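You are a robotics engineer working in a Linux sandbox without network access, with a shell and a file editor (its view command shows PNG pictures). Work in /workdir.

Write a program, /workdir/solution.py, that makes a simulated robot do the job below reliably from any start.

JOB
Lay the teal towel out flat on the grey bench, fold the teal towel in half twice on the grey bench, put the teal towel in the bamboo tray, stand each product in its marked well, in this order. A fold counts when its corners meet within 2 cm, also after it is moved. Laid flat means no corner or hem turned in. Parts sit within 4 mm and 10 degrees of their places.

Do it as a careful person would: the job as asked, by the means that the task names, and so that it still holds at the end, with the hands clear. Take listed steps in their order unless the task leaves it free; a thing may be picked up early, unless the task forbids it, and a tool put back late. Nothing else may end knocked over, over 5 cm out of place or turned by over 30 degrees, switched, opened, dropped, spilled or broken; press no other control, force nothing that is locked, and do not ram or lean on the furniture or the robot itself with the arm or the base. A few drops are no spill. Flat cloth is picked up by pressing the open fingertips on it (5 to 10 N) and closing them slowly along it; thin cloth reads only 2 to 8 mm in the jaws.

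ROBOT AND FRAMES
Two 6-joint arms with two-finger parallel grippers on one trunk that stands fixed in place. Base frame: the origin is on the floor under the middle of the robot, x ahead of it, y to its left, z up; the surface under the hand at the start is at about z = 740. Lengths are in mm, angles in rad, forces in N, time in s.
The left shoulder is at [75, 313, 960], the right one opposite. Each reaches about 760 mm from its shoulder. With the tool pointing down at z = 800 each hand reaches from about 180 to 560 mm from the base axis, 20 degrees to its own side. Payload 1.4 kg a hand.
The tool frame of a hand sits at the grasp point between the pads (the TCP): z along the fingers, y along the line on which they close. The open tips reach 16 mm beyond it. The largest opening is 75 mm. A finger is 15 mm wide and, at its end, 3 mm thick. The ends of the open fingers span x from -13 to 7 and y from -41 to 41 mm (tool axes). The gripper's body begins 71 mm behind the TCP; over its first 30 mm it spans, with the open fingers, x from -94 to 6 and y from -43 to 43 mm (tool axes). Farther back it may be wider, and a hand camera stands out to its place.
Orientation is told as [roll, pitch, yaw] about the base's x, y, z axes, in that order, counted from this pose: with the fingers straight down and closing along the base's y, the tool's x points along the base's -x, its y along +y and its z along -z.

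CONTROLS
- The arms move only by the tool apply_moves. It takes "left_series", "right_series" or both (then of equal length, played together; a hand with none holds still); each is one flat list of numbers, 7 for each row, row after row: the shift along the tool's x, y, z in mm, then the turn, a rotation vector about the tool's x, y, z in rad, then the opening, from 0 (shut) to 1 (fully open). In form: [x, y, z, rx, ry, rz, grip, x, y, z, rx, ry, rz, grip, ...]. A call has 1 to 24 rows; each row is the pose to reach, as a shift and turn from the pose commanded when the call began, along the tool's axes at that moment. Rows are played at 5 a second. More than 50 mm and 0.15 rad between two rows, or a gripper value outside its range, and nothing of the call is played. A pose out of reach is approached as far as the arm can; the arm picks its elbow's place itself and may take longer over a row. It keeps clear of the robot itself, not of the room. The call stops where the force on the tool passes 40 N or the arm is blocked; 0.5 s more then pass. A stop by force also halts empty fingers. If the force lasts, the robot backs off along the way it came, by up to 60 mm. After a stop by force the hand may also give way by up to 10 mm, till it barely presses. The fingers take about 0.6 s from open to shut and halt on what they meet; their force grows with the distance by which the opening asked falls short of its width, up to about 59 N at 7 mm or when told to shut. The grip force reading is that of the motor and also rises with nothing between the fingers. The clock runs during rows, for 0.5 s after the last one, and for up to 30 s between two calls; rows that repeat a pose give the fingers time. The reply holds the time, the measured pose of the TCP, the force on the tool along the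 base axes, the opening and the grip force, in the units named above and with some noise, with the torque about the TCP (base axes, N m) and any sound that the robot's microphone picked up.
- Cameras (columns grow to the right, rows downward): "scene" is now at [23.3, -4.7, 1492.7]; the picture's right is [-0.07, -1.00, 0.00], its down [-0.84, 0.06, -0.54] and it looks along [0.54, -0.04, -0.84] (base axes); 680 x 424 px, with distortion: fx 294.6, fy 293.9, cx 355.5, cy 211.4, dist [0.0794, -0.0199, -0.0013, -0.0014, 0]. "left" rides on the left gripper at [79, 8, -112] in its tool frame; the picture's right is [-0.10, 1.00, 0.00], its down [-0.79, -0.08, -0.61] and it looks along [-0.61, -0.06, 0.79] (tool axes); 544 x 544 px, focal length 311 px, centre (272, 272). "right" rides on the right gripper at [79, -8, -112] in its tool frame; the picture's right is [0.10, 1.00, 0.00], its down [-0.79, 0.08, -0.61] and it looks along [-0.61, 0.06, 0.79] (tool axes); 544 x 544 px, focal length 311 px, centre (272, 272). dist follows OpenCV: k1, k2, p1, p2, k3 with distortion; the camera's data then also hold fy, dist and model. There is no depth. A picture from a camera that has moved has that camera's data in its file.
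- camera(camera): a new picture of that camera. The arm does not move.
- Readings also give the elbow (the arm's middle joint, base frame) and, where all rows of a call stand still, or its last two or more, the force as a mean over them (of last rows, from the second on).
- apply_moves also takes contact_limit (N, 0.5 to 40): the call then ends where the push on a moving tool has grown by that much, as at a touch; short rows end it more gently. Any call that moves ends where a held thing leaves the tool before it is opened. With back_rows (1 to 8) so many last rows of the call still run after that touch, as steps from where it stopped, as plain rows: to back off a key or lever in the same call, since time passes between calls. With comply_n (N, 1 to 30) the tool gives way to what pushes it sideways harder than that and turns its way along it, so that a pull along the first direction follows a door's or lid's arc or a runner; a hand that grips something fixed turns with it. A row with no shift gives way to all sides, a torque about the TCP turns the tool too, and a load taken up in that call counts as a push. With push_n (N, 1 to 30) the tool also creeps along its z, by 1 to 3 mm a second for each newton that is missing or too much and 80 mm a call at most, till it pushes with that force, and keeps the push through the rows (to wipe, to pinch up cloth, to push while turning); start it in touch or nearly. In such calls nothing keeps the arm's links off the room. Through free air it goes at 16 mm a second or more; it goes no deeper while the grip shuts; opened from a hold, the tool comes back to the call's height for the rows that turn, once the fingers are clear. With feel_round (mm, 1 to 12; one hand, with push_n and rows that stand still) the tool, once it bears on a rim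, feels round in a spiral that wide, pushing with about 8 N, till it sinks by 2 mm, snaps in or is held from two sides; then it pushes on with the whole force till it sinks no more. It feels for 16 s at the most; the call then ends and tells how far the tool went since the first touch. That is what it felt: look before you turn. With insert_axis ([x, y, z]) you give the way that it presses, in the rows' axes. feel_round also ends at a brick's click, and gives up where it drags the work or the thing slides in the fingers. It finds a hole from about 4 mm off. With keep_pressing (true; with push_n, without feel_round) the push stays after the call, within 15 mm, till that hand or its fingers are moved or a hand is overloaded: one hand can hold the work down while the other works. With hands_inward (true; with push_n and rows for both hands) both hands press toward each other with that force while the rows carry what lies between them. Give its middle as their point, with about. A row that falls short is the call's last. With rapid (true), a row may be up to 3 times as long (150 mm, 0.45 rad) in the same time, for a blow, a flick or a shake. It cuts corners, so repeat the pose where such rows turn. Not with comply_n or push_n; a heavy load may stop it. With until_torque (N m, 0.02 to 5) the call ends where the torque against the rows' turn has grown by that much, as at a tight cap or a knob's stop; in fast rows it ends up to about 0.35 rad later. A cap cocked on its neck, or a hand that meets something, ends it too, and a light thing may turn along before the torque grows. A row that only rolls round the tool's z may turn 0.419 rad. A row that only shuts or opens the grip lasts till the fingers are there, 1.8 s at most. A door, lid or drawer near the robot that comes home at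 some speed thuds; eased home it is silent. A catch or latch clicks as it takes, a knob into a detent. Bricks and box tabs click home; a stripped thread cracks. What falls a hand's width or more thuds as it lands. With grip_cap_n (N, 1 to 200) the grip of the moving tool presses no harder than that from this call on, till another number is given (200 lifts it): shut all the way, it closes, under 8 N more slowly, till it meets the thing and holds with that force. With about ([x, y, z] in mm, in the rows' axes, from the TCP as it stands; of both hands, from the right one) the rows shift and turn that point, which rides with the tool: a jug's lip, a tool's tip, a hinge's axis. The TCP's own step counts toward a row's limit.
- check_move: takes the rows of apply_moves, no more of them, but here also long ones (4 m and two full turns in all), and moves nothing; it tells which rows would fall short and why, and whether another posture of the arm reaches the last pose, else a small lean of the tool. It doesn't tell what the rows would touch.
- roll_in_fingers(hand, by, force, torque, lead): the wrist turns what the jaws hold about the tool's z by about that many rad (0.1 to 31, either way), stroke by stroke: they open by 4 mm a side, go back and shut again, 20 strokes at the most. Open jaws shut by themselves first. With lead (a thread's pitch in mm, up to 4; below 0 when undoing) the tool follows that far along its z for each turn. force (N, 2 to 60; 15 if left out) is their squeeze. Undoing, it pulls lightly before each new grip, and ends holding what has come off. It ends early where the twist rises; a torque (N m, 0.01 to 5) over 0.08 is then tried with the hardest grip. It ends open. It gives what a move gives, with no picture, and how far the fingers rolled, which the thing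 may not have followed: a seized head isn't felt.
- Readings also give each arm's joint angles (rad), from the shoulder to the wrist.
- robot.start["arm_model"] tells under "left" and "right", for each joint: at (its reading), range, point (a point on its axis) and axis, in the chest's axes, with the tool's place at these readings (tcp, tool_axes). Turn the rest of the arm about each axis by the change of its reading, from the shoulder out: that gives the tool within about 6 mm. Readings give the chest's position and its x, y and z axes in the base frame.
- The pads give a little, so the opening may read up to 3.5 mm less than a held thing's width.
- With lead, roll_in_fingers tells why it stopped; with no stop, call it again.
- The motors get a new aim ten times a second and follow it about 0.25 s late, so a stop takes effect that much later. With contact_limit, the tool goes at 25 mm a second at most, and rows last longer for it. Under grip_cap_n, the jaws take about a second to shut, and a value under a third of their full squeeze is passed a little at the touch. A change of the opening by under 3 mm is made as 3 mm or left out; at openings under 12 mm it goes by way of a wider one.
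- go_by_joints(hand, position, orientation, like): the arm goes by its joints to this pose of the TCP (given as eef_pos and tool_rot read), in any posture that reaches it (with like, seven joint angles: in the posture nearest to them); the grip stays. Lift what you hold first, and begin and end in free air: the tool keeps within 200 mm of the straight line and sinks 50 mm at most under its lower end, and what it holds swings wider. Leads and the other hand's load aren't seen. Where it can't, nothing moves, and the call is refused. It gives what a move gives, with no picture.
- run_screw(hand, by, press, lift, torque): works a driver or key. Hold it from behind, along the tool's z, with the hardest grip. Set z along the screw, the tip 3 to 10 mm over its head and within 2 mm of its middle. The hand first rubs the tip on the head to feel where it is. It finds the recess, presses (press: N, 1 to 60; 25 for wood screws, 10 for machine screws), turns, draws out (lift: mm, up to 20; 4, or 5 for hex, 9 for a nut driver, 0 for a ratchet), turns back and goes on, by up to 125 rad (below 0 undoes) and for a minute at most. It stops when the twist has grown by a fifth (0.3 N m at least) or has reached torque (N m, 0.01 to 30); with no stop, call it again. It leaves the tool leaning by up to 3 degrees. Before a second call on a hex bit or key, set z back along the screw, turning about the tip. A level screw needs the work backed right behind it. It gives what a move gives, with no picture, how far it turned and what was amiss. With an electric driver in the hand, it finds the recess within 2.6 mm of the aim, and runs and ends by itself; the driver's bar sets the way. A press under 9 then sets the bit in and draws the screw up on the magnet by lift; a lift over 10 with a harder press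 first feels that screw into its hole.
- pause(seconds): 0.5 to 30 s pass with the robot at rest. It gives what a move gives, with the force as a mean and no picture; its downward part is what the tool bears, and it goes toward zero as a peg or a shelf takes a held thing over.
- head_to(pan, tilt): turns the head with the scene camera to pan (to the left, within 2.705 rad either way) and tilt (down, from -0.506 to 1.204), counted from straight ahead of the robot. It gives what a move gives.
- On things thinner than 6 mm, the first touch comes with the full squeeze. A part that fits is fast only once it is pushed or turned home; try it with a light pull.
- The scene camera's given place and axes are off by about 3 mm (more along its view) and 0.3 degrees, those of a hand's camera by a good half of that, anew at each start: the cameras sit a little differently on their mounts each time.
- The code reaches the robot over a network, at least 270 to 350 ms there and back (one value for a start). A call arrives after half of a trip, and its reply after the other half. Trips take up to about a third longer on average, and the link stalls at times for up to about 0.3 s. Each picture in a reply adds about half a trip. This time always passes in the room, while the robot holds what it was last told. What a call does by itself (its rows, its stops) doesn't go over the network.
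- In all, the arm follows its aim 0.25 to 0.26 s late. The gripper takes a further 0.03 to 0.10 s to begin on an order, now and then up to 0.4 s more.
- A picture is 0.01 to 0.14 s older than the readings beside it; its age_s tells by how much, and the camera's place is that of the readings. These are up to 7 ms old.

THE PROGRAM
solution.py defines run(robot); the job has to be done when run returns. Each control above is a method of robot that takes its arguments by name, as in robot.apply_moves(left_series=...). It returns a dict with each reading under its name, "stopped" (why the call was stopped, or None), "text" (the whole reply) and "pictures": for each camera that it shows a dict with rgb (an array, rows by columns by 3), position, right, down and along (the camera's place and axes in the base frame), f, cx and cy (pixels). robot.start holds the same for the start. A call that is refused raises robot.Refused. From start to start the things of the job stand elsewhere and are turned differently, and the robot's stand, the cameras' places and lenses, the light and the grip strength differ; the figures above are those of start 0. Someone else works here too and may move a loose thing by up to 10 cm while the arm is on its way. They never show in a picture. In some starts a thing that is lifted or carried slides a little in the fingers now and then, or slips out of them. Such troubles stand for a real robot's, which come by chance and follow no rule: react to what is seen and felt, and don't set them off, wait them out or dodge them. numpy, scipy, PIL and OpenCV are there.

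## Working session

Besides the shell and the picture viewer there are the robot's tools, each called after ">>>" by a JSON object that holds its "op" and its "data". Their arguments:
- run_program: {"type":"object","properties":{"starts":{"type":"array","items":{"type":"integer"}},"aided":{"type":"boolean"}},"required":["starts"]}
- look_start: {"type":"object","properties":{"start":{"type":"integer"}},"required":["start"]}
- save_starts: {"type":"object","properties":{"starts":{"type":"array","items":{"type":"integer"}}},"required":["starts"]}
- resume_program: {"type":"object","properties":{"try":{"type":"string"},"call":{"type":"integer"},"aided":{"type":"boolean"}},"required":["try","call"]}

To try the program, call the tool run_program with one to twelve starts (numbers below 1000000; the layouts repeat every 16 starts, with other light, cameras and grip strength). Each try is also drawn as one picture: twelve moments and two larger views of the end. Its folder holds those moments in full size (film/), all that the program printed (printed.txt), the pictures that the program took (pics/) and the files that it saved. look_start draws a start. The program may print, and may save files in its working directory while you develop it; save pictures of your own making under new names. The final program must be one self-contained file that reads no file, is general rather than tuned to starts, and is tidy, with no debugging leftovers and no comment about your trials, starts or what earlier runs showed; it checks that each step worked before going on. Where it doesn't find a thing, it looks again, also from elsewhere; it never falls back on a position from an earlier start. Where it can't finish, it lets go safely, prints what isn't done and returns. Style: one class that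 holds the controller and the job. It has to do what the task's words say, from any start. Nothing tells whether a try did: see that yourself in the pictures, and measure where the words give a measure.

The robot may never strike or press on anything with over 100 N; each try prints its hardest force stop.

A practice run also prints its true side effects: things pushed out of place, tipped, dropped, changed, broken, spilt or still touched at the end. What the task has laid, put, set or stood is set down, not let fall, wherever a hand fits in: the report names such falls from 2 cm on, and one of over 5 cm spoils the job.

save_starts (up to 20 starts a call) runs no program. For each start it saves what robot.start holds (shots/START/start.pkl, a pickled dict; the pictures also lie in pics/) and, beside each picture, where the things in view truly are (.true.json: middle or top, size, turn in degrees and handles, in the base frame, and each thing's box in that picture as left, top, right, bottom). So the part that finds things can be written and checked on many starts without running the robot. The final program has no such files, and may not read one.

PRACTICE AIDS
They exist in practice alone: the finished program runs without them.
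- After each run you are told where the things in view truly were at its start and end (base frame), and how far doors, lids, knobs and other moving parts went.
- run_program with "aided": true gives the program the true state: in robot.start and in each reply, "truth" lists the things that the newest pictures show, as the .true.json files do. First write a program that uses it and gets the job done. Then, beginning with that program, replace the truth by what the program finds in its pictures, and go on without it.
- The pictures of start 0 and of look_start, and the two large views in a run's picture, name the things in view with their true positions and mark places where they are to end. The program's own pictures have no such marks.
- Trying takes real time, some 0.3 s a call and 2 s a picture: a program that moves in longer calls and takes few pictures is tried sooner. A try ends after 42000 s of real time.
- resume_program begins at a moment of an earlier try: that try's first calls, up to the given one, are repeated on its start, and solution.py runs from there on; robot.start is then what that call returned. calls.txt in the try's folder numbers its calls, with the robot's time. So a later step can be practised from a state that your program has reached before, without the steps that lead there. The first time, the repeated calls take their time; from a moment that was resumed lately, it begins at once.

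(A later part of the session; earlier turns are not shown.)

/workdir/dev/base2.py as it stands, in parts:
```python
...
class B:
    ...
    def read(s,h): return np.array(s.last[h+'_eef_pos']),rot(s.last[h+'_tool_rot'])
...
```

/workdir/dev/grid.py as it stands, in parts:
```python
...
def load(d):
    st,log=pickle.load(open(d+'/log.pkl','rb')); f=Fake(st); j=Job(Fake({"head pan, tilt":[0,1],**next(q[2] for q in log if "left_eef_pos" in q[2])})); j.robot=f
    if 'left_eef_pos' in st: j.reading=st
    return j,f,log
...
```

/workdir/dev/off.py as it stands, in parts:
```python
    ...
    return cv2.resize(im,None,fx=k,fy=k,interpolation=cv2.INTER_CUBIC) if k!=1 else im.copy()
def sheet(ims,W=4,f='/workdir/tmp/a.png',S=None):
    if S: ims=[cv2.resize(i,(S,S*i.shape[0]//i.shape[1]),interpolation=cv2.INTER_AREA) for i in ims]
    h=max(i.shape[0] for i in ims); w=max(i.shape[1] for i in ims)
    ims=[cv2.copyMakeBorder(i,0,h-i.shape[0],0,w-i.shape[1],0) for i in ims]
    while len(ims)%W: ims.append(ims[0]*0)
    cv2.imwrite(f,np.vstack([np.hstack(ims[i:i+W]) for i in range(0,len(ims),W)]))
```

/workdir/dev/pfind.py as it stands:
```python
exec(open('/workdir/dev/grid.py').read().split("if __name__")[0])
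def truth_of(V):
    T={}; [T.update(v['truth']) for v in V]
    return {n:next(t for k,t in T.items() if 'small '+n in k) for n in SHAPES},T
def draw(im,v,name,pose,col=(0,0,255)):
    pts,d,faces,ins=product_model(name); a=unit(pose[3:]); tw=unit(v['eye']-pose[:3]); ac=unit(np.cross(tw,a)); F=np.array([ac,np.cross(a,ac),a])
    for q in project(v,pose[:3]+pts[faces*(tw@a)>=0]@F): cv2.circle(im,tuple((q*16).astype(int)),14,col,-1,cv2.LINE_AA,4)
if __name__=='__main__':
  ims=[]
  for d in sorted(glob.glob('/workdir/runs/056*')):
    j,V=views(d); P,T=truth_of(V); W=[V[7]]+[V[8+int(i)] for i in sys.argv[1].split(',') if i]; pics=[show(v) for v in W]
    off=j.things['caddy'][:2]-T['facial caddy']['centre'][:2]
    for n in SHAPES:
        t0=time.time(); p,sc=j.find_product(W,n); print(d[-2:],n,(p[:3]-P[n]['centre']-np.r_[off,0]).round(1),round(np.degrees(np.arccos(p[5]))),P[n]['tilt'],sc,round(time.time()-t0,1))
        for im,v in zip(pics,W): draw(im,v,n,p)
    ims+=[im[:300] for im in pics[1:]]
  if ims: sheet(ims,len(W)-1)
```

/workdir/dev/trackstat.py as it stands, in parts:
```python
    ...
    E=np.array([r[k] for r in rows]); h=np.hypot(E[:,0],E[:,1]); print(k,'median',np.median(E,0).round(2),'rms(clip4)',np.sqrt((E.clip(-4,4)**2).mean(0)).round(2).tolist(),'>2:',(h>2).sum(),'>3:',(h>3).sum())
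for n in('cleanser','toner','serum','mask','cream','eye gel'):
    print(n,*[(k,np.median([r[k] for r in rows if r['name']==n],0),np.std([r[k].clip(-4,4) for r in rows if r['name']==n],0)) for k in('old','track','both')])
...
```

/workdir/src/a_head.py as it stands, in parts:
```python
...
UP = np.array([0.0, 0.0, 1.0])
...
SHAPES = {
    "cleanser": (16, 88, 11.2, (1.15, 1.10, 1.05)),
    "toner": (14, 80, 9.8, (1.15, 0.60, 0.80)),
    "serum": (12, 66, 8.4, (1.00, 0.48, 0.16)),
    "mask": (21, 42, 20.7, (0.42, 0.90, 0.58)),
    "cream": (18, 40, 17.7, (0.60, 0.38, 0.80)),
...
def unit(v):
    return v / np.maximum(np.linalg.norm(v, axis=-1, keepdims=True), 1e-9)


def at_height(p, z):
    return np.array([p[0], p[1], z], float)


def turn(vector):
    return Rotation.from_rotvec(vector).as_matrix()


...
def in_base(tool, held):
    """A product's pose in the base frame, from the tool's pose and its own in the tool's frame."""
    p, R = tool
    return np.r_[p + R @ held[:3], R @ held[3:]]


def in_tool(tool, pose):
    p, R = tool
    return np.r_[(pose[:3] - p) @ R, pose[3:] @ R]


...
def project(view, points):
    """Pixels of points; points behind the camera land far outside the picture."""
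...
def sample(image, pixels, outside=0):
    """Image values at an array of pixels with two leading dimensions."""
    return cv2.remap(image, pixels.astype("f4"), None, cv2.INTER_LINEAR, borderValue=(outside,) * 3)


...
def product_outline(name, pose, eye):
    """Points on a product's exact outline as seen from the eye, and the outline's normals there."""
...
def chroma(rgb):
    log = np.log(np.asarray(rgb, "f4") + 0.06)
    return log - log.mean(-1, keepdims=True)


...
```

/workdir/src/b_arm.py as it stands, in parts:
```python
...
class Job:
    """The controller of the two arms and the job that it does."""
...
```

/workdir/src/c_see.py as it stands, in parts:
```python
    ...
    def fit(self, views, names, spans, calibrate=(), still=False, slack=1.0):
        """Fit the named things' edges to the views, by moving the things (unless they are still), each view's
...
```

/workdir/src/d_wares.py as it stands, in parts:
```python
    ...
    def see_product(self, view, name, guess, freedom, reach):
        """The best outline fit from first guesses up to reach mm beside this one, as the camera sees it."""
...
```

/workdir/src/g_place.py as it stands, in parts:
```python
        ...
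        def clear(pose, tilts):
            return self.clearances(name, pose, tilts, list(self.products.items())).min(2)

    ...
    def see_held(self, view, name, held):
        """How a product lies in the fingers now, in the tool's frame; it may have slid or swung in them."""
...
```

```bash
cd /workdir; cat dev/cache_held.py; cat dev/track.py; cat dev/grid.py; ls runs | tail -14
```

```text
"cache: per pick, the two sight views and the approach views with the caddy fitted"
exec(open('/workdir/dev/pfind.py').read().split("if __name__=='__main__':\n  ims")[0])
import re
out=[]
for d in sorted(glob.glob(f'/workdir/runs/{sys.argv[1]}*')):
    L=open(d+'/out.txt').read().split('\n'); picks=[]
    for l in L:
        if l.startswith('PLAN'): picks.append({'name':re.match(r'PLAN ([a-z ]+) ',l).group(1),'s':[],'a':[],'d':d.split('/')[-1],'plan':l})
        elif 'cam left look/sight' in l: picks[-1]['s'].append(int(l.split()[0]))
        elif 'cam left look/approach' in l: picks[-1]['a'].append(int(l.split()[0]))
    picks=[p for p in picks if len(p['s'])==2 and p['a']][:7]; N={n for p in picks for n in p['s']+p['a'][:8]}
    j,V=views(d,('left',),lambda i,w:i in N); V={v['n']:v for v in V}; st,log=pickle.load(open(d+'/log.pkl','rb')); after={q[5]-1:q[3] for q in log}
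    for p in picks:
        p['a']=p['a'][:8]
        for n in p['s']+p['a']:
            v=V[n]; j.errors,j.mounts,j.things,j.products=pickle.loads(after[n]); v['pose']=j.products[p['name']].copy(); v['guess']=pickle.loads(v['state'])[3][p['name']]
            t=next((t for k,t in v['truth'].items() if 'small '+p['name'] in k),None); c=v['truth'].get('facial caddy')
            if n in p['a']:
                v['held']=in_tool(v['tool'],v['pose']); clear=v['clear'].copy(); j.see_caddy(v); v['clear']=clear; v['seat']=j.seat(p['name'])[:3]
                v['true']=t and c and np.array(t['centre'])-placed([*c['centre'][:2],c['yaw']],(*WELLS[p['name']][:2],WELL_FLOOR+SHAPES[p['name']][1]/2))
            v['tilt']=t and t['tilt']
            for k in list(v):
                if isinstance(k,tuple) or k in('truth','reading','state'): del v[k]
            v['rgb']=v['rgb'].astype('f2'); v['clear']=v['clear'].astype('u1')
        p['s']=[V[n] for n in p['s']]; p['a']=[V[n] for n in p['a']]; out.append(p)
pickle.dump(out,open(f'/workdir/tmp/held{sys.argv[1]}.pkl','wb')); print(len(out))
exec(open('/workdir/dev/off.py').read())
from scipy.optimize import least_squares
def skin(name, held):
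    """Points on the side of a held product that faces the hand's camera, in the tool's frame."""
    radius, height, cap, _ = SHAPES[name]
    angle, z = (part.reshape(-1, 1) for part in np.meshgrid(np.linspace(-1, 1, 21), np.arange(1.5, height - 1, 0.7)))
    r = np.where(z < height - 18, radius, cap)
    axis = unit(held[..., None, 3:])
    front = unit(np.cross(axis, [0, 1, 0]))
    return held[..., None, :3] + (z - height / 2) * axis + r * (np.cos(angle) * front + np.sin(angle) * np.cross(front, axis))
def track(name, first, view, held, dbg=None):
    def pattern(view, held, blur):
        if ("pattern", blur) not in view:
            log = np.log(view["rgb"] + 0.1).astype("f4").mean(2)
            view["pattern", blur] = np.tanh((cv2.GaussianBlur(log, (0, 0), blur) - cv2.GaussianBlur(log, (0, 0), 2.5 * blur)) * 15) * view["clear"]
        p, R = view["tool"]
        return sample(view["pattern", blur], project(view, p + skin(name, np.atleast_2d(held)) @ R.T))
    def moved(x):
        R = turn(np.outer(x[:, 3] / 60, [0, 1, 0]))
        return np.c_[R @ held[:3] + x[:, :3], R @ held[3:] + np.outer(x[:,4]/300,[0,1,0])]
    ref, ref_held = first
    chance = np.random.default_rng(0)
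    x = np.array([[*(-s * held[3:] + f * np.cross(held[3:], [0, 1, 0])), a,0] for s in range(-12, 25, 3) for f in (-5, 0, 5) for a in range(-24, 25, 6)])
    for blur, spread in ((3, 2), (3,1.5),(2, 1), (1.2, 0.6), (1.2, 0.3),(1.2,.2),(1.2,.1)):
        wanted = unit(pattern(ref, ref_held, blur))
        scores = (unit(pattern(view, moved(x), blur)) * wanted).sum(1)
        order = np.argsort(-scores + np.linalg.norm(x, axis=1) / 300)
        best, score = x[order[0]], scores[order[0]]
        x = np.r_[x[order[:6]], np.tile(x[order[:6]], (15, 1)) + chance.normal(0, spread, (90, 5))]
    return moved(best[None])[0], score
if __name__=='__main__':
  j=Job.__new__(Job); P=pickle.load(open(f'/workdir/tmp/held{sys.argv[1]}.pkl','rb')); rows=[]
  for p in P:
    name=p['name']
    for v in p['s']+p['a']: v['rgb']=v['rgb'].astype('f4'); v['clear']=v['clear'].astype('f4')
    s1,s2=p['s']; poses={'s2':s2['pose']}
    if s2['pose'][5]==1:
        poses['joint']=j.refine_product([s1,s2],name,s2['pose'],np.diag([5]*3+[0]*3)[:3],(4,3,2,2))[0]
    else: poses['joint']=s2['pose']
    for i,v in enumerate(p['a'][:4]):
        if v['true'] is None: continue
        R=v['tool'][1]; f=unit(at_height(-R[:,0],0)); F=np.array([f,np.cross(UP,f),UP])
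        err=lambda h:F@(in_base(v['tool'],h)[:3]-v['seat']-v['true'])
        row={'name':name,'d':p['d'],'i':i,'n':v['n'],'old':err(v['held']),'tilt':v['tilt']}
        for k,q in poses.items():
            ref=in_tool(s2['tool'],q); h0=ref*[1,0,1,1,0,1]; row[k+'0']=err(h0); t0=time.time()
            if k=='joint':
                h,sc=track(name,(s2,ref),v,h0); row['track']=err(h); row['sc']=sc; row['dh']=h-h0; row['t']=time.time()-t0; row['h']=h
                row['esttilt']=np.degrees(np.arccos(min(1,(R@h[3:])[2])))
                fr=np.r_[np.c_[R.T*[[1.5],[1],[1.5]],np.zeros((3,3))]]
                q2,s=j.refine_product([v],name,in_base(v['tool'],h),fr,(3,2,2)); row['both']=err(in_tool(v['tool'],q2))
        rows.append(row)
    for v in p['s']+p['a']: v.clear()
  pickle.dump(rows,open(f'/workdir/tmp/rows{sys.argv[1]}.pkl','wb'))
"grid.py RUN what[,what] : rectified scene pictures of all starts of a run; what = index into the scene views"
exec(open('/workdir/dev/off.py').read())
def load(d):
    st,log=pickle.load(open(d+'/log.pkl','rb')); f=Fake(st); j=Job(Fake({"head pan, tilt":[0,1],**next(q[2] for q in log if "left_eef_pos" in q[2])})); j.robot=f
    if 'left_eef_pos' in st: j.reading=st
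    return j,f,log
def views(d,cams=('scene','left','right'),sel=None):
    j,f,log=load(d); V=[]
    for n,k,r,state,where,i in log:
        if 'left_eef_pos' in r: j.reading=r
        if n=='camera' and k['camera'] in cams and (sel is None or sel(i,where)):
            j.errors,j.mounts,j.things,j.products=pickle.loads(state); f.nxt=r; v=j.look(k['camera']); v.update(n=i,where=where,truth={t['name']:t for t in r.get('truth',[])},reading=j.reading,state=state); V.append(v)
    return j,V
def level(v,box=(160,620,-290,170),lane=0,k=1.):
    g=ground(box[0],box[1],box[2]+lane,box[3]+lane,744,k); im=(sample(v['rgb'],project(v,g))[...,::-1]*190).clip(0,255).astype('u1'); im=np.rot90(im.transpose(1,0,2),2).copy()
    px=lambda q:(int(im.shape[1]-1-(q[1]-g[0,0,1])/k),int(im.shape[0]-1-(q[0]-g[0,0,0])/k))
    for q in v['truth'].get('teal towel',{}).get('own_corners',[]): cv2.circle(im,px(q),3,(0,0,255),-1)
    return im,px
if __name__=='__main__':
    ims=[]; idx=[int(a) for a in sys.argv[2].split(',')]
    for d in sorted(glob.glob(f'/workdir/runs/{sys.argv[1]}*')):
        j,V=views(d,('scene',))
        for i in idx:
            if -len(V)<=i<len(V):
                v=V[i]; t=v['truth'].get('teal towel'); y=t['centre'][1]+60 if t else 0; im,_=level(v,lane=y)
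                cv2.putText(im,f"{d.split('start')[1]} #{v['n']} {t and t['lies_open']}",(4,22),0,.8,(0,0,0),2); ims.append(im)
    sheet(ims,int(sys.argv[3]) if len(sys.argv)>3 else 4,S=int(sys.argv[4]) if len(sys.argv)>4 else 300)
058_start6
058_start9
059_start0
059_start1
059_start10
059_start11
059_start12
059_start13
059_start14
059_start15
059_start2
059_start3
059_start7
059_start8
```

```bash
cd /workdir; cat dev/off.py; cat > dev/showheld.py <<'E'
exec(open('/workdir/dev/off.py').read())
P=pickle.load(open('/workdir/tmp/held059.pkl','rb')); ims=[]
for p in P:
    if p['d'] in('059_start10',) or (p['d']=='059_start11' and p['name']=='mask'):
        for v in p['a'][:(4 if p['name'] in('cleanser','mask') else 1)]:
            im=(v['rgb'].astype('f4')[...,::-1]*190).clip(0,255).astype('u1'); c=project(v,v['pose'][None,:3])[0].astype(int)
            im=cv2.resize(im,None,fx=2,fy=2)
            for q in project(v,product_outline(p['name'],v['pose'],v['eye'])[0]): cv2.circle(im,tuple((q*2+.5).astype(int).tolist()),1,(0,0,255),-1)
            im=im[max(0,2*c[1]-300):2*c[1]+200,2*c[0]-200:2*c[0]+200].copy(); cv2.putText(im,f"{p['d'][-2:]} {p['name']} {v['n']}",(4,20),0,.6,(0,0,0),2); ims.append(cv2.resize(im,(400,500)))
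print(len(ims))
ims=ims[:15]+[ims[0]*0]*(15-len(ims))
cv2.imwrite('/workdir/tmp/a.png',np.vstack([np.hstack(ims[i:i+5]) for i in (0,5,10)]))
E
python3 dev/showheld.py
```

```text
"offline access to logged pictures"
import pickle,sys,glob,time,os
import numpy as np
np.set_printoptions(suppress=True,linewidth=200,precision=2)
exec(''.join(open(f).read() for f in sorted(glob.glob('/workdir/src/*.py'))))
class Fake:
    def __init__(s,st): s.start=st
    def camera(s,camera): return s.nxt
def views_of(run,job=None):
    st,log=pickle.load(open(f'/workdir/runs/{run}/log.pkl','rb')); f=Fake(st); j=job or Job(f if 'left_eef_pos' in st else Fake(next(q[2] for q in log if 'left_eef_pos' in q[2]))); j.robot=f; V=[]; T={}
    for i,(n,k,r,*_) in enumerate(log):
        if 'left_eef_pos' in r: j.reading=r
        if n=='camera':
            f.nxt=r; v=j.look(k['camera']); v['n']=i+1; v['truth']={t['name']:t for t in r.get('truth',[])}; V.append(v); T.update(v['truth'])
    return j,V,T
def show(v,k=1):
    im=(v['rgb'][...,::-1]*190).clip(0,255).astype('u1')
    return cv2.resize(im,None,fx=k,fy=k,interpolation=cv2.INTER_CUBIC) if k!=1 else im.copy()
def sheet(ims,W=4,f='/workdir/tmp/a.png',S=None):
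    if S: ims=[cv2.resize(i,(S,S*i.shape[0]//i.shape[1]),interpolation=cv2.INTER_AREA) for i in ims]
    h=max(i.shape[0] for i in ims); w=max(i.shape[1] for i in ims)
    ims=[cv2.copyMakeBorder(i,0,h-i.shape[0],0,w-i.shape[1],0) for i in ims]
    while len(ims)%W: ims.append(ims[0]*0)
    cv2.imwrite(f,np.vstack([np.hstack(ims[i:i+W]) for i in range(0,len(ims),W)]))
18
```

View /workdir/tmp/a.png

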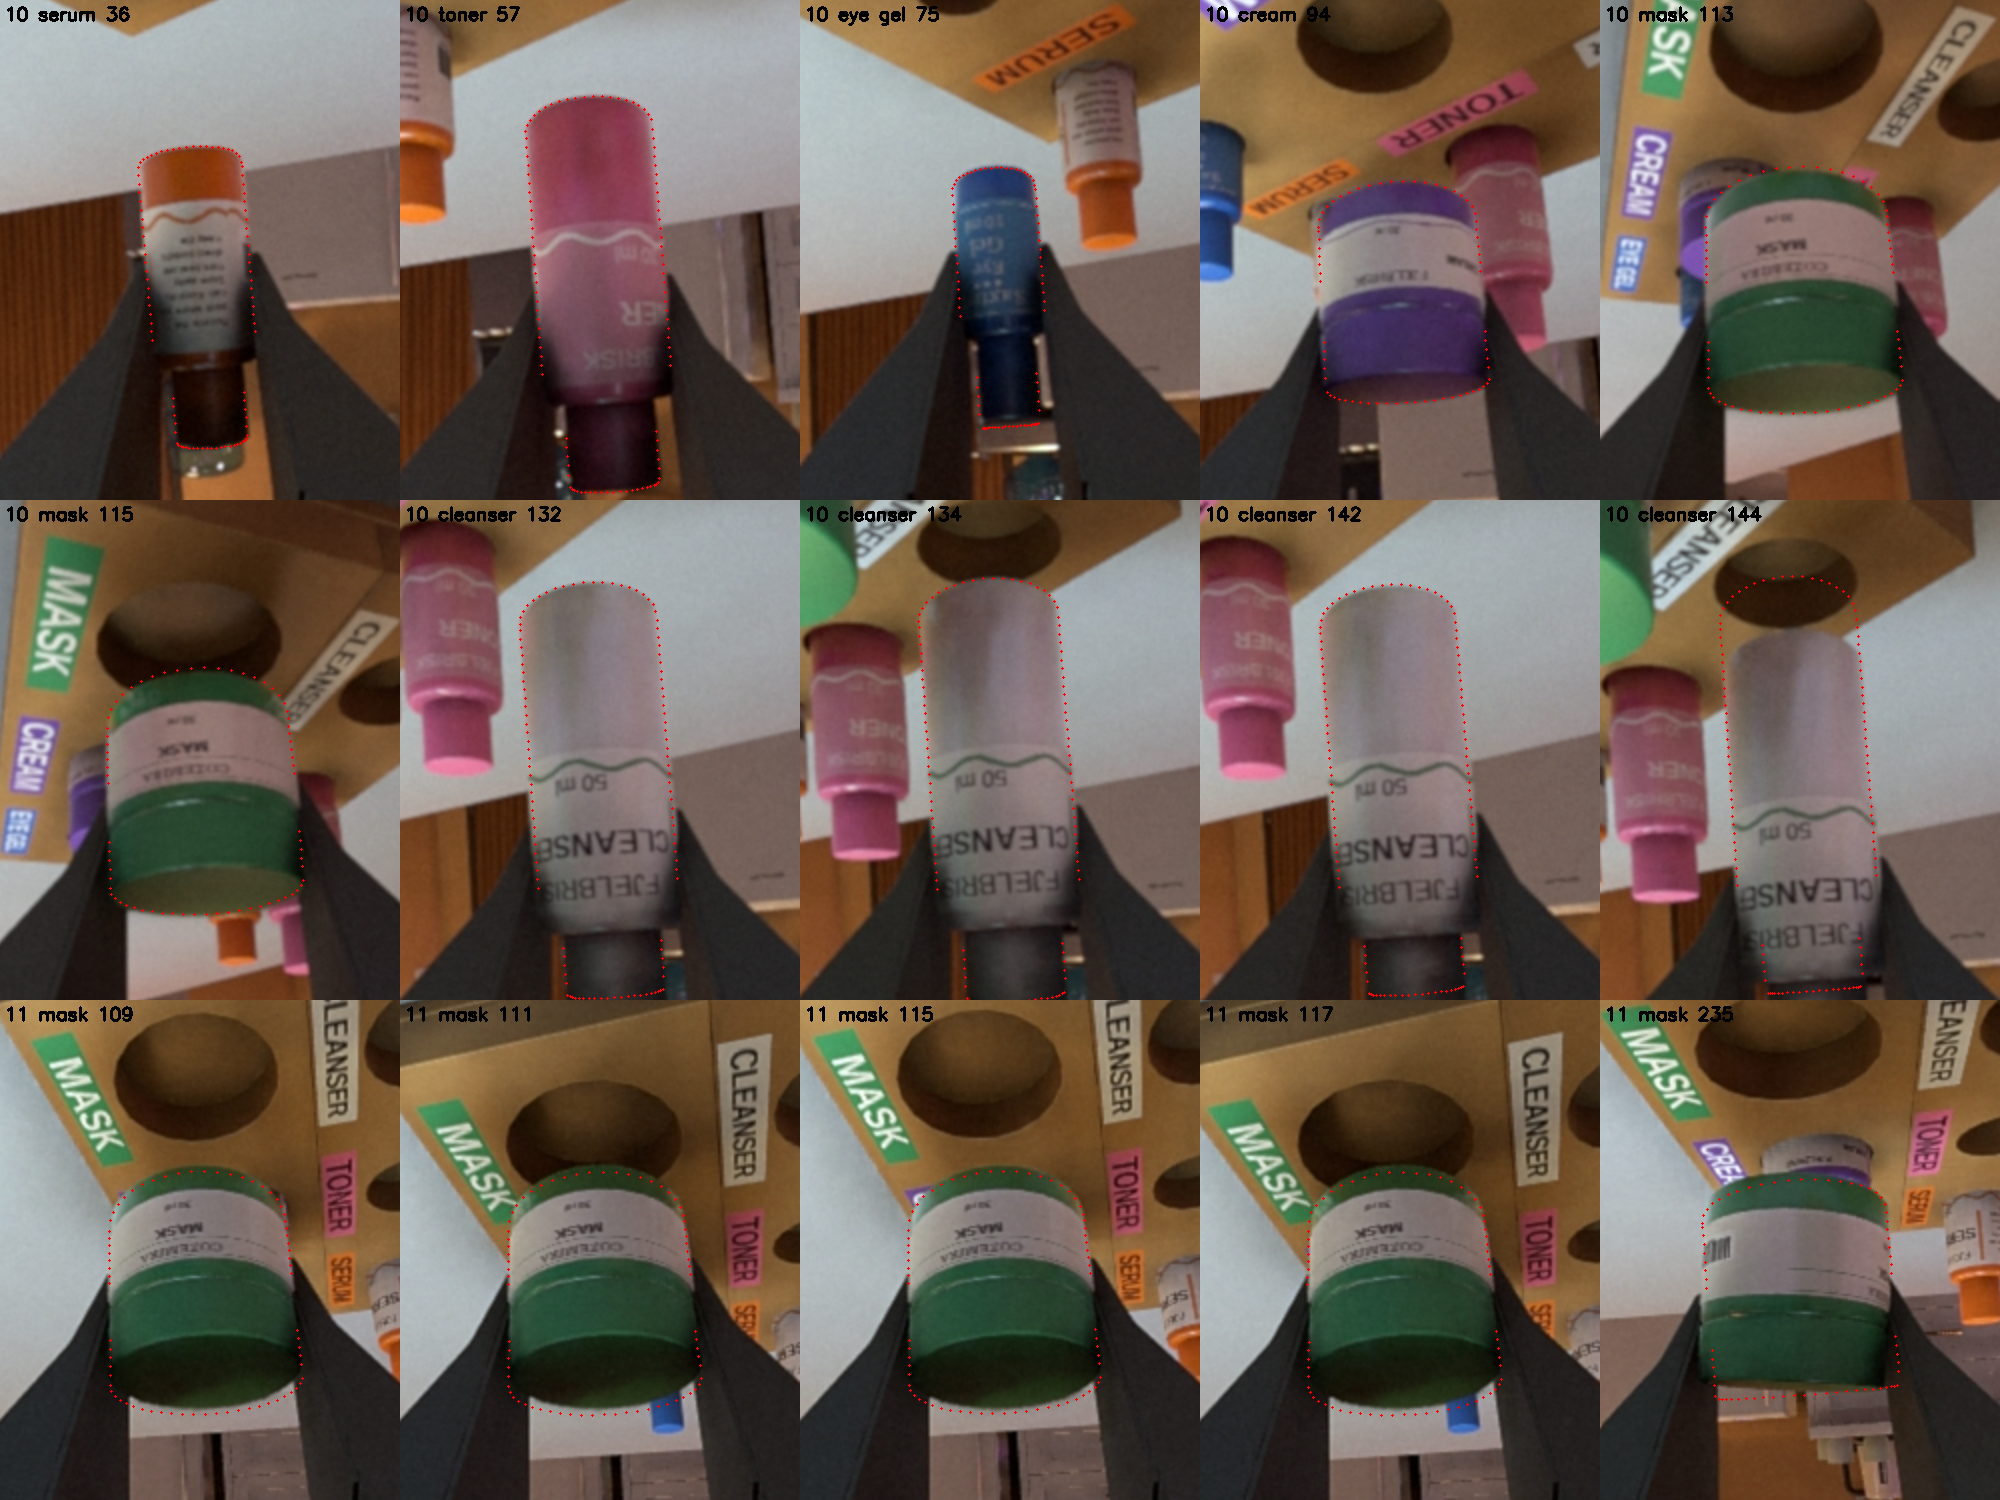

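```bash
cd /workdir; cp -r src src_bak_060; cat > dev/heldeval.py <<'E'
"heldeval.py [patchfile]: rerun see_held on the cached picks"
exec(open('/workdir/dev/off.py').read())
for f in sys.argv[1:]:
    if f.endswith('.py'): exec(open(f).read())
class Q:
    def p(s,*a): s.last=a
j=Job.__new__(Job); j.robot=Q(); j.products={}; rows=[]
for run in('058','059'):
  P=pickle.load(open(f'/workdir/tmp/held{run}.pkl','rb'))
  for p in P:
    name=p['name']; s2=p['s'][1]; held=h0=in_tool(s2['tool'],s2['pose'])*[1,0,1,1,0,1]
    for i,v in enumerate(p['a']):
        v['rgb']=v['rgb'].astype('f4'); v['clear']=v['clear'].astype('f4'); t0=time.time()
        held=j.see_held(v,name,held)
        if v['true'] is not None:
            R=v['tool'][1]; f=unit(at_height(-R[:,0],0)); F=np.array([f,np.cross(UP,f),UP]); q=in_base(v['tool'],held)
            rows.append((p['d'],name,v['n'],i,F@(q[:3]-v['seat']-v['true']),np.degrees(np.arccos(min(1,q[5]))),v['tilt'],j.robot.last[-1],time.time()-t0,F@(in_base(v['tool'],v['held'])[:3]-v['seat']-v['true'])))
        v.clear()
rows=[r for r in rows if np.linalg.norm(r[4])<40 and np.linalg.norm(r[9])<40]
E=np.array([r[4] for r in rows]); T=np.array([r[5]-r[6] for r in rows]); S=np.array([r[7] for r in rows])
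print(len(rows),'mean',E.mean(0),'rms',(E**2).mean(0)**.5,'p80',np.percentile(abs(E),80,0),'tilt',T.mean().round(2),(T**2).mean()**.5,'score',np.percentile(S,[0,5,50]),'t',np.mean([r[8] for r in rows]).round(2))
for n in SHAPES:
    k=[r[1]==n for r in rows]; print(' ',n,np.median(E[k],0),np.percentile(abs(E[k]),80,0),np.median(T[k]).round(1),end=';')
print()
for r in rows:
    if np.hypot(*r[4][:2])>2.8 or abs(r[4][2])>3.5 or abs(r[5]-r[6])>3.5: print('  ',r[0][1:3]+r[0][9:],r[1][:3],r[2],r[3],r[4].round().astype(int),round(r[5]),r[6],r[7],end=';')
print(); pickle.dump(rows,open('/workdir/tmp/rows.pkl','wb'))
E
time python3 dev/heldeval.py
```

```text
264 mean [0.11 0.13 1.  ] rms [1.93 0.61 4.4 ] p80 [1.58 0.75 0.9 ] tilt -0.24 2.818093390086012 score [0.24 0.38 0.47] t 0.14
  cleanser [ 0.68 -0.08  0.23] [3.09 0.62 1.02] -0.4;  toner [-0.01  0.08  0.28] [1.68 0.81 1.53] -0.4;  serum [-0.54  0.02  0.31] [1.16 0.87 0.66] -0.5;  mask [0.16 0.29 0.15] [1.79 0.82 1.49] -0.7;  cream [0.22 0.19 0.08] [1.37 0.73 0.56] -0.7;  eye gel [-0.44  0.29  0.54] [0.96 0.71 0.82] -0.3;
   580 cre 50 0 [-1  0  9] 0 1 0.36;   580 ton 99 2 [ 4  0 28] 15 20 0.39;   580 ton 104 3 [ 5  0 27] 16 24 0.32;   580 ton 106 4 [ 0  0 28] 8 7 0.39;   580 ton 108 5 [-3  0 26] 1 2 0.47;   580 ton 113 6 [-1  0 26] 7 2 0.42;   580 ton 116 7 [-2 -1 26] 7 4 0.48;   5810 ton 36 0 [ 6 -1 -2] 0 0 0.39;   5810 ton 38 1 [ 3  0 -2] 0 0 0.39;   5813 cre 272 1 [ 1  0 -1] 0 4 0.43;   5813 cre 280 3 [ 3 -1  0] 0 3 0.42;   5813 cre 286 4 [ 3  1 -1] 1 4 0.44;   5813 cre 288 5 [ 3  0 -1] 1 4 0.46;   5813 cle 345 0 [ 3  0 -1] 1 1 0.61;   5813 cle 351 3 [ 3  0 -1] 7 5 0.6;   583 cle 71 0 [11  0 -7] 1 2 0.52;   583 cle 75 1 [ 8  0 -6] 1 2 0.51;   583 cle 85 2 [ 4 -1  0] 0 1 0.47;   583 cle 89 3 [4 0 1] 1 3 0.36;   583 cle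 99 4 [ 5 -1  0] 0 2 0.49;   583 ton 128 0 [-5 -1 -2] 17 1 0.39;   589 ser 55 1 [-4  1  0] 16 7 0.44;   5910 ser 36 0 [ 7 -1 10] 15 0 0.4;   5910 ser 38 1 [ 6 -2 10] 1 0 0.38;   5910 eye 75 0 [-5  0  1] 9 1 0.46;   5910 eye 77 1 [-3  0  0] 8 1 0.48;   5911 mas 117 3 [-2  0  2] 0 4 0.44;   5911 mas 121 4 [-2  1  2] 0 4 0.39;   5911 mas 129 6 [-1  0  6] 1 7 0.39;   5911 mas 131 7 [-2  0  2] 1 7 0.37;   5911 mas 235 0 [-1  1  2] 1 6 0.24;   5911 mas 237 1 [-2  2 -2] 1 6 0.24;   5911 mas 239 2 [1 1 0] 7 11 0.28;   5911 mas 241 3 [0 1 1] 1 7 0.28;   5911 mas 243 4 [-3  2 10] 1 6 0.3;   5911 mas 247 5 [0 1 7] 1 6 0.29;   5911 mas 249 6 [-5  1  3] 7 6 0.25;   5911 mas 251 7 [-3  1 -3] 16 11 0.29;   5913 eye 38 0 [-7  0  3] 0 1 0.46;   5913 eye 40 1 [-6  0 -1] 17 1 0.4;   5913 cre 124 0 [ 2 -1  6] 11 7 0.41;   5913 cre 126 1 [-4  1  7] 27 10 0.48;   5915 ser 71 1 [-2  0  0] 10 1 0.43;   5915 ser 73 2 [-3  1  1] 1 10 0.38;   5915 ser 75 3 [-3  1  0] 1 10 0.48;   593 cle 53 0 [ 6 -1 -3] 1 2 0.48;   593 cle 55 1 [ 6 -1  1] 1 2 0.49;
real	0m42.727s
user	0m41.800s
sys	0m1.051s
```

```bash
cd /workdir; cat > dev/showheld.py <<'E'
exec(open('/workdir/dev/off.py').read())
for f in sys.argv[2:]: exec(open(f).read())
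want=[tuple(w.split(':')) for w in sys.argv[1].split(',')]
class Q:
    def p(s,*a): s.last=a
j=Job.__new__(Job); j.robot=Q(); j.products={}; ims=[]
for run in('058','059'):
  for p in pickle.load(open(f'/workdir/tmp/held{run}.pkl','rb')):
    tag=p['d'][1:3]+p['d'][9:]; name=p['name']
    if not any((tag,str(v['n'])) in want for v in p['a']): continue
    s2=p['s'][1]; held=in_tool(s2['tool'],s2['pose'])*[1,0,1,1,0,1]
    for v in p['a']:
        v['rgb']=v['rgb'].astype('f4'); v['clear']=v['clear'].astype('f4'); guess=in_base(v['tool'],held); held=j.see_held(v,name,held)
        if (tag,str(v['n'])) in want:
            q=in_base(v['tool'],held); k=3; im=(v['rgb'][...,::-1].clip(0,2)**.75*(170+30*v['clear'][...,None])).clip(0,255).astype('u1'); im=cv2.resize(im,None,fx=k,fy=k,interpolation=cv2.INTER_CUBIC)
            for pose,col in((guess,(0,255,0)),(q,(0,0,255))):
                for x in project(v,product_outline(name,pose,v['eye'])[0]): cv2.circle(im,tuple((x*k+1.5).astype(int).tolist()),1,col,-1)
            c=(project(v,guess[None,:3])[0]*k).astype(int); im=im[c[1]-330:c[1]+370,c[0]-190:c[0]+190].copy(); cv2.putText(im,f"{tag} {name} {v['n']}",(4,20),0,.6,(0,0,0),2); ims.append(im)
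sheet(ims,4)
E
python3 dev/showheld.py 5910:36,5913:38,583:128,583:71,593:53,5810:36,5910:75,5915:71
```

```text
(no output)
```

View /workdir/tmp/a.png

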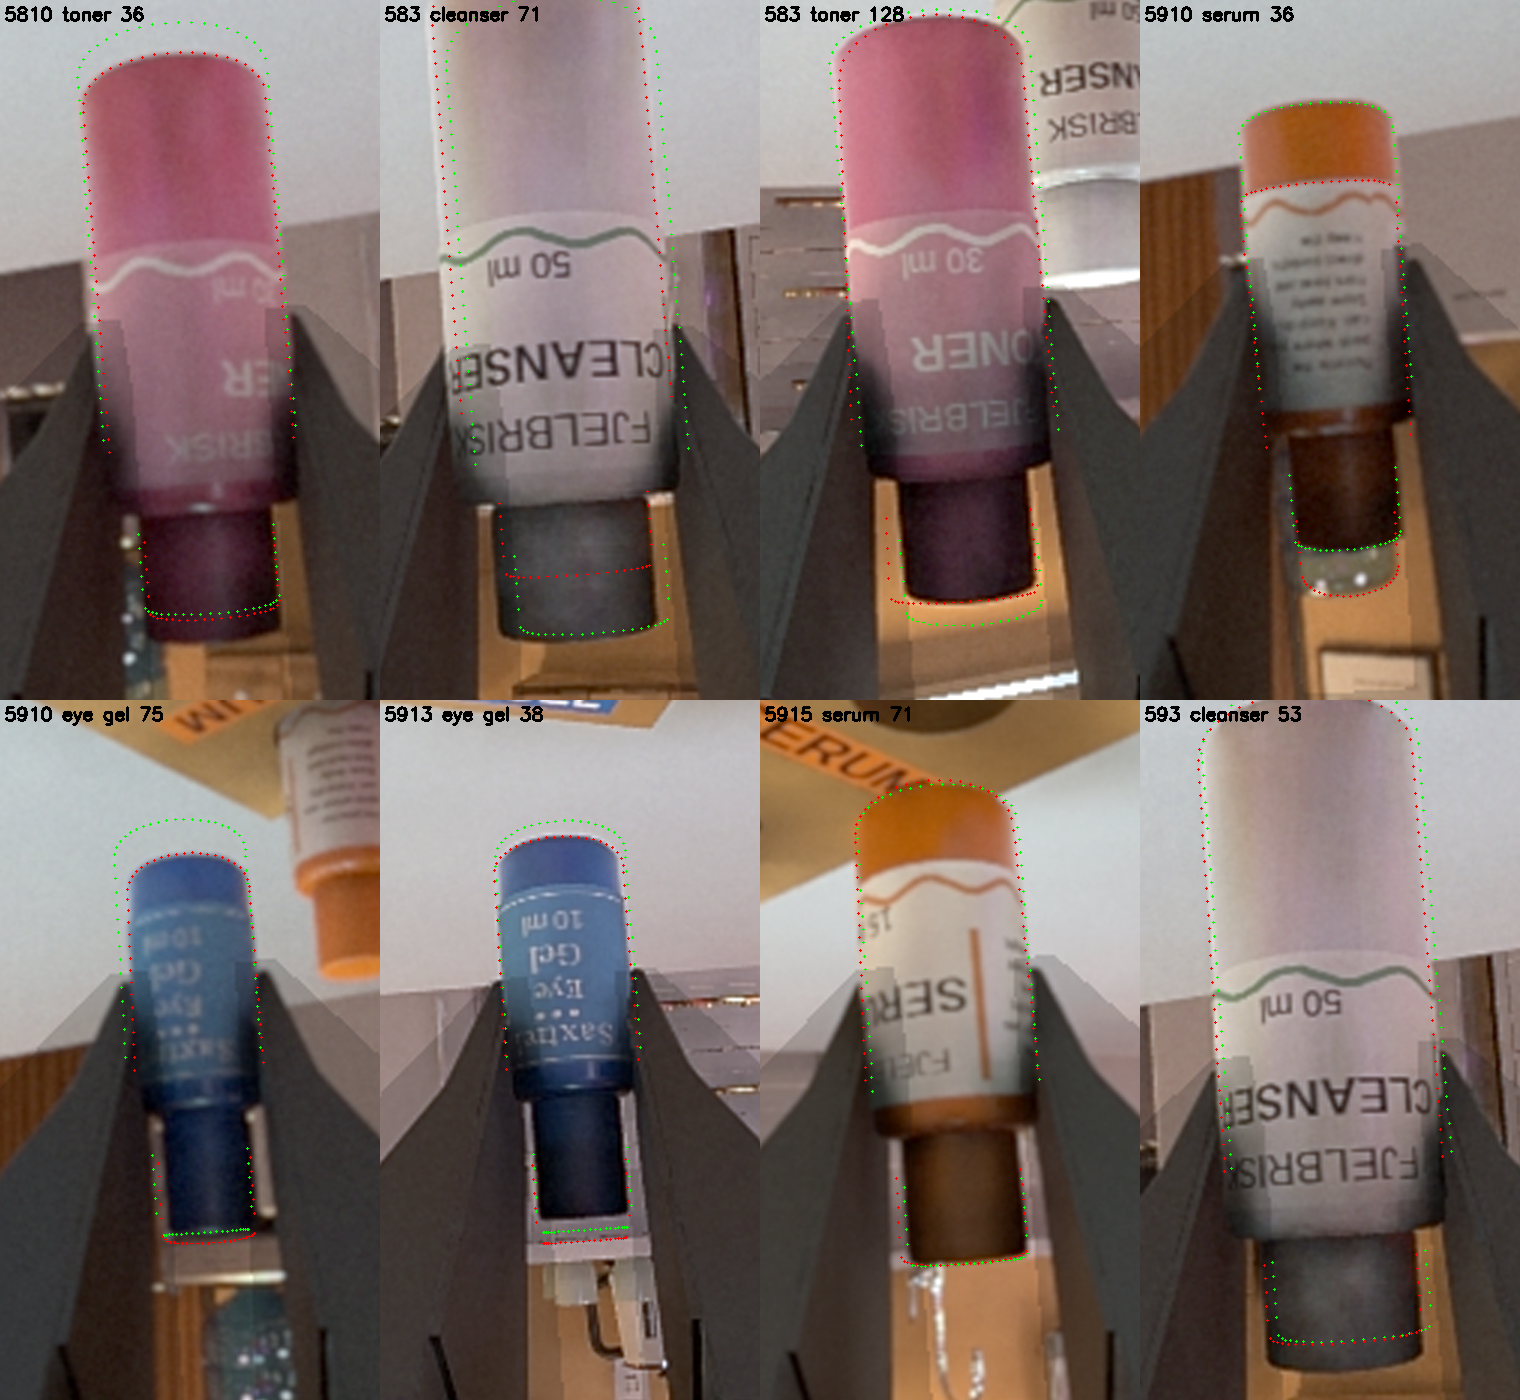

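```bash
cd /workdir; cat > tmp/p1.py <<'E'
CFG=dict(sat=.6,hue=1,hom=.4,ring=0,fw=.35,cw=.3,sig=.015,pen=.06,fwd=4,tol=1.0)
for a in sys.argv:
    if '=' in a: CFG[a.split('=')[0]]=float(a.split('=')[1])
def product_outline(name, pose, eye):
    radius, height, cap, _ = SHAPES[name]
    axis = unit(pose[3:])
    across = unit(np.cross(eye - pose[:3], axis))
    towards = np.cross(axis, across)
    z = np.r_[3:height - 24:2, height - 11:height - 1:2][:, None]
    r = np.where(z < height - 24, radius, cap)
    sine = (r / ((eye - pose[:3]) @ towards)).clip(0, 1)
    normals = [sine * towards + side * np.sqrt(1 - sine ** 2) * across for side in (-1, 1)]
    points = [pose[:3] + (z - height / 2) * axis + r * normal for normal in normals]
    angles = np.radians(np.arange(4, 360, 8))[:, None]
    out = np.cos(angles) * across + np.sin(angles) * towards
    for end, r, rounding in ((-axis, radius, 2.0), (axis, cap, 0.8)):
        rim = pose[:3] + (height / 2 - rounding) * end + (r - rounding) * out
        outermost = ((eye - rim) * out).sum(1) * ((eye - rim) @ end) < 0
        normal = unit(np.cross(np.cross(axis, out), eye - rim))
        normal *= np.sign((normal * (out + end)).sum(1, keepdims=True))
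        points.append((rim + rounding * normal)[outermost])
        normals.append(normal[outermost])
    parts=np.repeat([0,0,1,2],[len(p) for p in points])
    near=((eye - rim) @ axis>.2*np.linalg.norm(eye-pose[:3]))&(out@towards>.6)
    if CFG['ring'] and near.any():
        points.append((rim+.8*unit(out+axis))[near]); normals.append(np.tile(axis,(near.sum(),1))); parts=np.r_[parts,[3]*near.sum()]
    return np.concatenate(points), np.concatenate(normals), parts
def trace(self, view, spots, across, span, contrast=None):
        step = max(0.5, span / 20)
        offsets = np.arange(-span - 3 * step, span + 3.1 * step, step)
        pixels = spots[:, None] + offsets[:, None] * across[:, None]
        if ("light", step) not in view:
            view["light", step] = cv2.GaussianBlur(view["rgb"] ** 2, (0, 0), 1.4 * step)
        light = sample(view["light", step], pixels)
        clear = sample(view["clear"], pixels) > 0.99
        rise = (light[:, 4:] - light[:, :-4]) * (clear[:, 4:] & clear[:, :-4])[..., None]
        weight = 0.7 / (light[:, 5:-1] + light[:, 1:-5] + 0.03)
        steps = [np.linalg.norm(weight * part, axis=2) for part in (rise[:, :-2], rise[:, 1:-1], rise[:, 2:])]
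        before, peak, after = steps
        offsets, rows = offsets[3:-3], np.arange(len(spots))
        strong = (peak >= before) & (peak > after) & (peak > 0.05) & (before > 0) & (after > 0)
        best = (strong * np.minimum(peak, CFG['sat']) * (1 - 0.5 * (offsets / span) ** 2)).argmax(1)
        before, peak, after = before[rows, best], peak[rows, best], after[rows, best]
        shift = offsets[best] + step / 2 * (before - after) / np.minimum(before - 2 * peak + after, -1e-6)
        visible = clear[:, len(offsets) // 2 + 3]
        return spots + shift[:, None] * across, peak*(strong[rows, best] & visible), visible
def refine_product(self, views, name, guess, freedom, spans):
        amounts = np.zeros(len(freedom))
        for span in spans:
            pose, system, slope = guess + amounts @ freedom, np.eye(len(freedom)), amounts.copy()
            for view in views:
                points, normals, parts = product_outline(name, pose, view["eye"])
                spots = project(view, points)
                push = np.stack([project(view, points + 0.01 * d) - spots for d in np.eye(3)], 1) / 0.01
                across = unit((normals[..., None] * push).sum(1))
                pixels, strength, visible = self.trace(view, spots, across, span)
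                if 'log' not in view: view['log']=cv2.GaussianBlur(np.log(view['rgb']+.06),(0,0),.8)
                deep,inside,outside=sample(view['log'],pixels+np.array([-7,-3,3])[:,None,None]*across)
                c=chroma(SHAPES[name][3]); ci,co=[x-x.mean(1,keepdims=True) for x in(inside,outside)]
                off=lambda x,c:np.linalg.norm(x-c,axis=1)
                ok=np.ones(len(parts),bool)
                if CFG['hue']: ok&=(parts!=1)|(off(ci,c)<off(co,c)+.12)
                if CFG['hom']: ok&=(parts!=2)|(off(deep,inside)<CFG['hom'])
                strength=strength*ok
                error, push = ((spots - pixels) * across).sum(1), (push * across[:, None]).sum(2)
                jacobian = np.c_[push, push * ((points - pose[:3]) @ pose[3:])[:, None]] @ freedom.T
                weight = (strength>0) * (1 + (error / (0.5 * span)) ** 2) ** -2 / (0.6 * span) ** 2
                system += jacobian.T @ (jacobian * weight[:, None])
                slope += jacobian.T @ (weight * error)
                good=np.tanh(strength/.25)/(1+(error/CFG['tol'])**2)
                shares=np.bincount(parts,good,4)/(np.bincount(parts,visible,4)+3)
            amounts -= np.linalg.solve(system, slope)
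        pose = guess + amounts @ freedom
        return np.r_[pose[:3], unit(pose[3:])], shares@[1-CFG['fw']-CFG['cw'],CFG['fw'],CFG['cw'],.1]
def see_held(self, view, name, held):
        p, R = view["tool"]
        guess = in_base((p, R), held)
        pivot = np.r_[np.cross(R[:, 1], guess[:3] - p), np.cross(R[:, 1], guess[3:])]
        best = (None, -1)
        for angle in (0, 0.15, -0.15, 0.3, -0.3):
            freedom = np.r_[np.c_[R.T * [[CFG['fwd']], [1.5], [CFG['fwd']]], np.zeros((3, 3))], [pivot * (0.06 if angle else CFG['sig'])],
                            [np.r_[0, 0, 0, R[:, 1] / 100]]]
            pose, score = self.see_product(view, name, in_base((p, turn(angle * R[:, 1]) @ R), held), freedom, (0, 12))
            best = max(best, (pose, score - CFG['pen'] * bool(angle)), key=lambda fit: fit[1])
        self.products[name] = best[0]
        self.robot.p('HELD', in_tool((p, R), best[0]) - held, round(best[1], 2))
        return in_tool((p, R), best[0])
Job.trace=trace; Job.refine_product=refine_product; Job.see_held=see_held
E
sed -i "s/^rows=\[r for r in rows if/rows=[r for r in rows if not(r[0]=='058_start0' and r[1]=='toner' and r[3]>1) and/" dev/heldeval.py
(python3 dev/heldeval.py tmp/p1.py > tmp/o1.txt &  python3 dev/heldeval.py tmp/p1.py ring=1 sig=.04 pen=.1 > tmp/o2.txt; wait); cat tmp/o1.txt tmp/o2.txt
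```

```text
258 mean [0.04 0.14 0.2 ] rms [2.08 0.61 1.33] p80 [1.58 0.75 0.87] tilt -0.19 2.825599088960316 score [0.26 0.37 0.55] t 0.18
  cleanser [ 0.59 -0.08  0.18] [3.23 0.63 1.28] -0.4;  toner [0.04 0.22 0.19] [1.02 0.83 0.7 ] -0.4;  serum [-0.48 -0.02  0.29] [1.08 0.67 0.75] -0.4;  mask [0.02 0.29 0.15] [1.61 0.86 0.89] -0.7;  cream [ 0.6  0.2 -0. ] [1.36 0.73 0.56] -0.7;  eye gel [-0.69  0.27  0.54] [2.58 0.71 1.28] -0.4;
   5813 cre 272 1 [ 1  0 -1] 0 4 0.6;   5813 cre 280 3 [ 3 -1  0] 0 3 0.56;   5813 cre 286 4 [ 3  1 -1] 1 4 0.57;   5813 cre 288 5 [ 3  0 -1] 1 4 0.58;   5813 cle 345 0 [ 3  0 -1] 1 1 0.58;   583 cle 71 0 [10  0  2] 1 2 0.35;   583 cle 75 1 [ 8  0 -6] 1 2 0.43;   583 cle 85 2 [ 4 -1  0] 0 1 0.39;   583 cle 89 3 [ 4  0 -3] 1 3 0.42;   583 cle 99 4 [ 5 -1 -4] 0 2 0.37;   583 cle 107 5 [ 5  0 -4] 1 3 0.37;   583 eye 186 2 [-4  0  2] 0 1 0.49;   583 eye 188 3 [-9  0  1] 17 1 0.44;   585 eye 91 1 [-8  1  1] 18 0 0.44;   586 eye 83 1 [-1  1 -1] 11 1 0.42;   589 cle 123 1 [ 0  0 -4] 7 1 0.54;   591 eye 72 0 [-3  0 -1] 12 0 0.49;   591 eye 74 1 [-3  0 -1] 12 0 0.47;   5910 eye 75 0 [-13   0   5] 0 1 0.5;   5910 eye 77 1 [-7  0  0] 17 1 0.48;   5911 mas 117 3 [-2  0  2] 0 4 0.56;   5911 mas 121 4 [-2  1  2] 0 4 0.47;   5911 mas 129 6 [-1  0  2] 1 7 0.45;   5911 mas 131 7 [-2  0  2] 1 7 0.57;   5911 mas 235 0 [-1  1  0] 1 6 0.3;   5911 mas 237 1 [-2  2  0] 1 6 0.28;   5911 mas 239 2 [-1  1  0] 7 11 0.34;   5911 mas 241 3 [ 0  2 -2] 1 7 0.32;   5911 mas 243 4 [-2  2  0] 1 6 0.29;   5911 mas 247 5 [-1  1  1] 1 6 0.3;   5911 mas 249 6 [-3  1  1] 1 6 0.26;   5911 ton 293 1 [-2 -1  7] 1 1 0.48;   5912 eye 86 1 [-7  2  1] 17 0 0.48;   5913 cre 124 0 [ 2 -1  6] 11 7 0.58;   5913 cre 126 1 [ 3 -1 10] 12 10 0.55;   593 cle 53 0 [ 6 -1 -3] 1 2 0.38;   593 cle 55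 1 [ 6 -1  1] 1 2 0.36;   597 eye 127 0 [ 5  0 -2] 0 0 0.46;   597 eye 129 1 [ 5 -1 -3] 0 0 0.45;
258 mean [0.01 0.14 0.19] rms [2.05 0.61 1.35] p80 [1.82 0.75 1.04] tilt 0.06 1.908325180265077 score [0.26 0.37 0.54] t 0.19
  cleanser [ 0.72 -0.11  0.08] [3.33 0.62 1.54] -0.2;  toner [-0.5   0.22  0.25] [1.82 0.8  0.81] 0.5;  serum [-0.54 -0.02  0.32] [1.43 0.65 0.86] 0.1;  mask [0.35 0.31 0.04] [1.77 0.91 0.95] -0.3;  cream [ 0.28  0.18 -0.04] [1.48 0.72 0.79] -0.2;  eye gel [-0.71  0.25  0.65] [2.36 0.72 1.76] -0.0;
   5813 cre 277 2 [ 3  0 -1] 1 3 0.49;   5813 cre 280 3 [ 4 -1 -1] 2 3 0.54;   5813 cre 286 4 [ 5  1 -2] 2 4 0.48;   5813 cre 288 5 [ 5  0 -1] 3 4 0.45;   5813 ton 329 1 [-3 -1  1] 4 1 0.53;   5813 cle 345 0 [ 3  0 -1] 1 1 0.59;   5813 cle 349 2 [ 3  0 -1] 7 5 0.54;   5813 cle 351 3 [3 0 0] 8 5 0.53;   583 cle 71 0 [10  0  2] 1 2 0.35;   583 cle 75 1 [ 9  0 -6] 2 2 0.41;   583 cle 85 2 [ 4 -1  0] 1 1 0.39;   583 cle 89 3 [ 4  0 -3] 1 3 0.42;   583 cle 99 4 [ 4 -1 -4] 2 2 0.35;   583 cle 107 5 [ 3 -1 -4] 1 3 0.36;   583 eye 176 1 [-3  0  2] 1 1 0.54;   583 eye 186 2 [-4  0  2] 1 1 0.52;   583 eye 188 3 [-4  0  2] 1 1 0.49;   584 mas 54 1 [ 4  0 -1] 9 6 0.41;   585 eye 91 1 [-5  1  4] 1 0 0.49;   589 cle 120 0 [ 0  0 -4] 7 1 0.44;   589 cle 123 1 [ 0  0 -4] 7 1 0.61;   591 eye 74 1 [ 0  0 10] 8 0 0.42;   591 cle 94 0 [3 0 0] 3 0 0.55;   591 cle 96 1 [4 0 0] 5 1 0.52;   5910 eye 75 0 [-13   0   5] 0 1 0.51;   5910 eye 77 1 [-7  0  0] 17 1 0.44;   5911 mas 235 0 [-1  1  0] 1 6 0.3;   5911 mas 237 1 [-2  2  0] 1 6 0.27;   5911 mas 241 3 [-1  1  0] 1 7 0.28;   5911 mas 243 4 [-2  1  0] 1 6 0.26;   5911 mas 247 5 [-1  1  1] 1 6 0.29;   5911 mas 249 6 [-3  1  0] 1 6 0.26;   5911 ton 293 1 [-2 -1  7] 2 1 0.48;   5912 ton 121 1 [-3  1  0] 4 0 0.55;   5913 cre 126 1 [-6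  2 -4] 17 10 0.58;   593 cle 53 0 [ 6 -1 -3] 0 2 0.38;   593 cle 55 1 [5 0 1] 1 2 0.37;   597 eye 127 0 [ 4  0 -2] 1 0 0.44;   597 eye 129 1 [ 4 -1 -3] 1 0 0.46;
```

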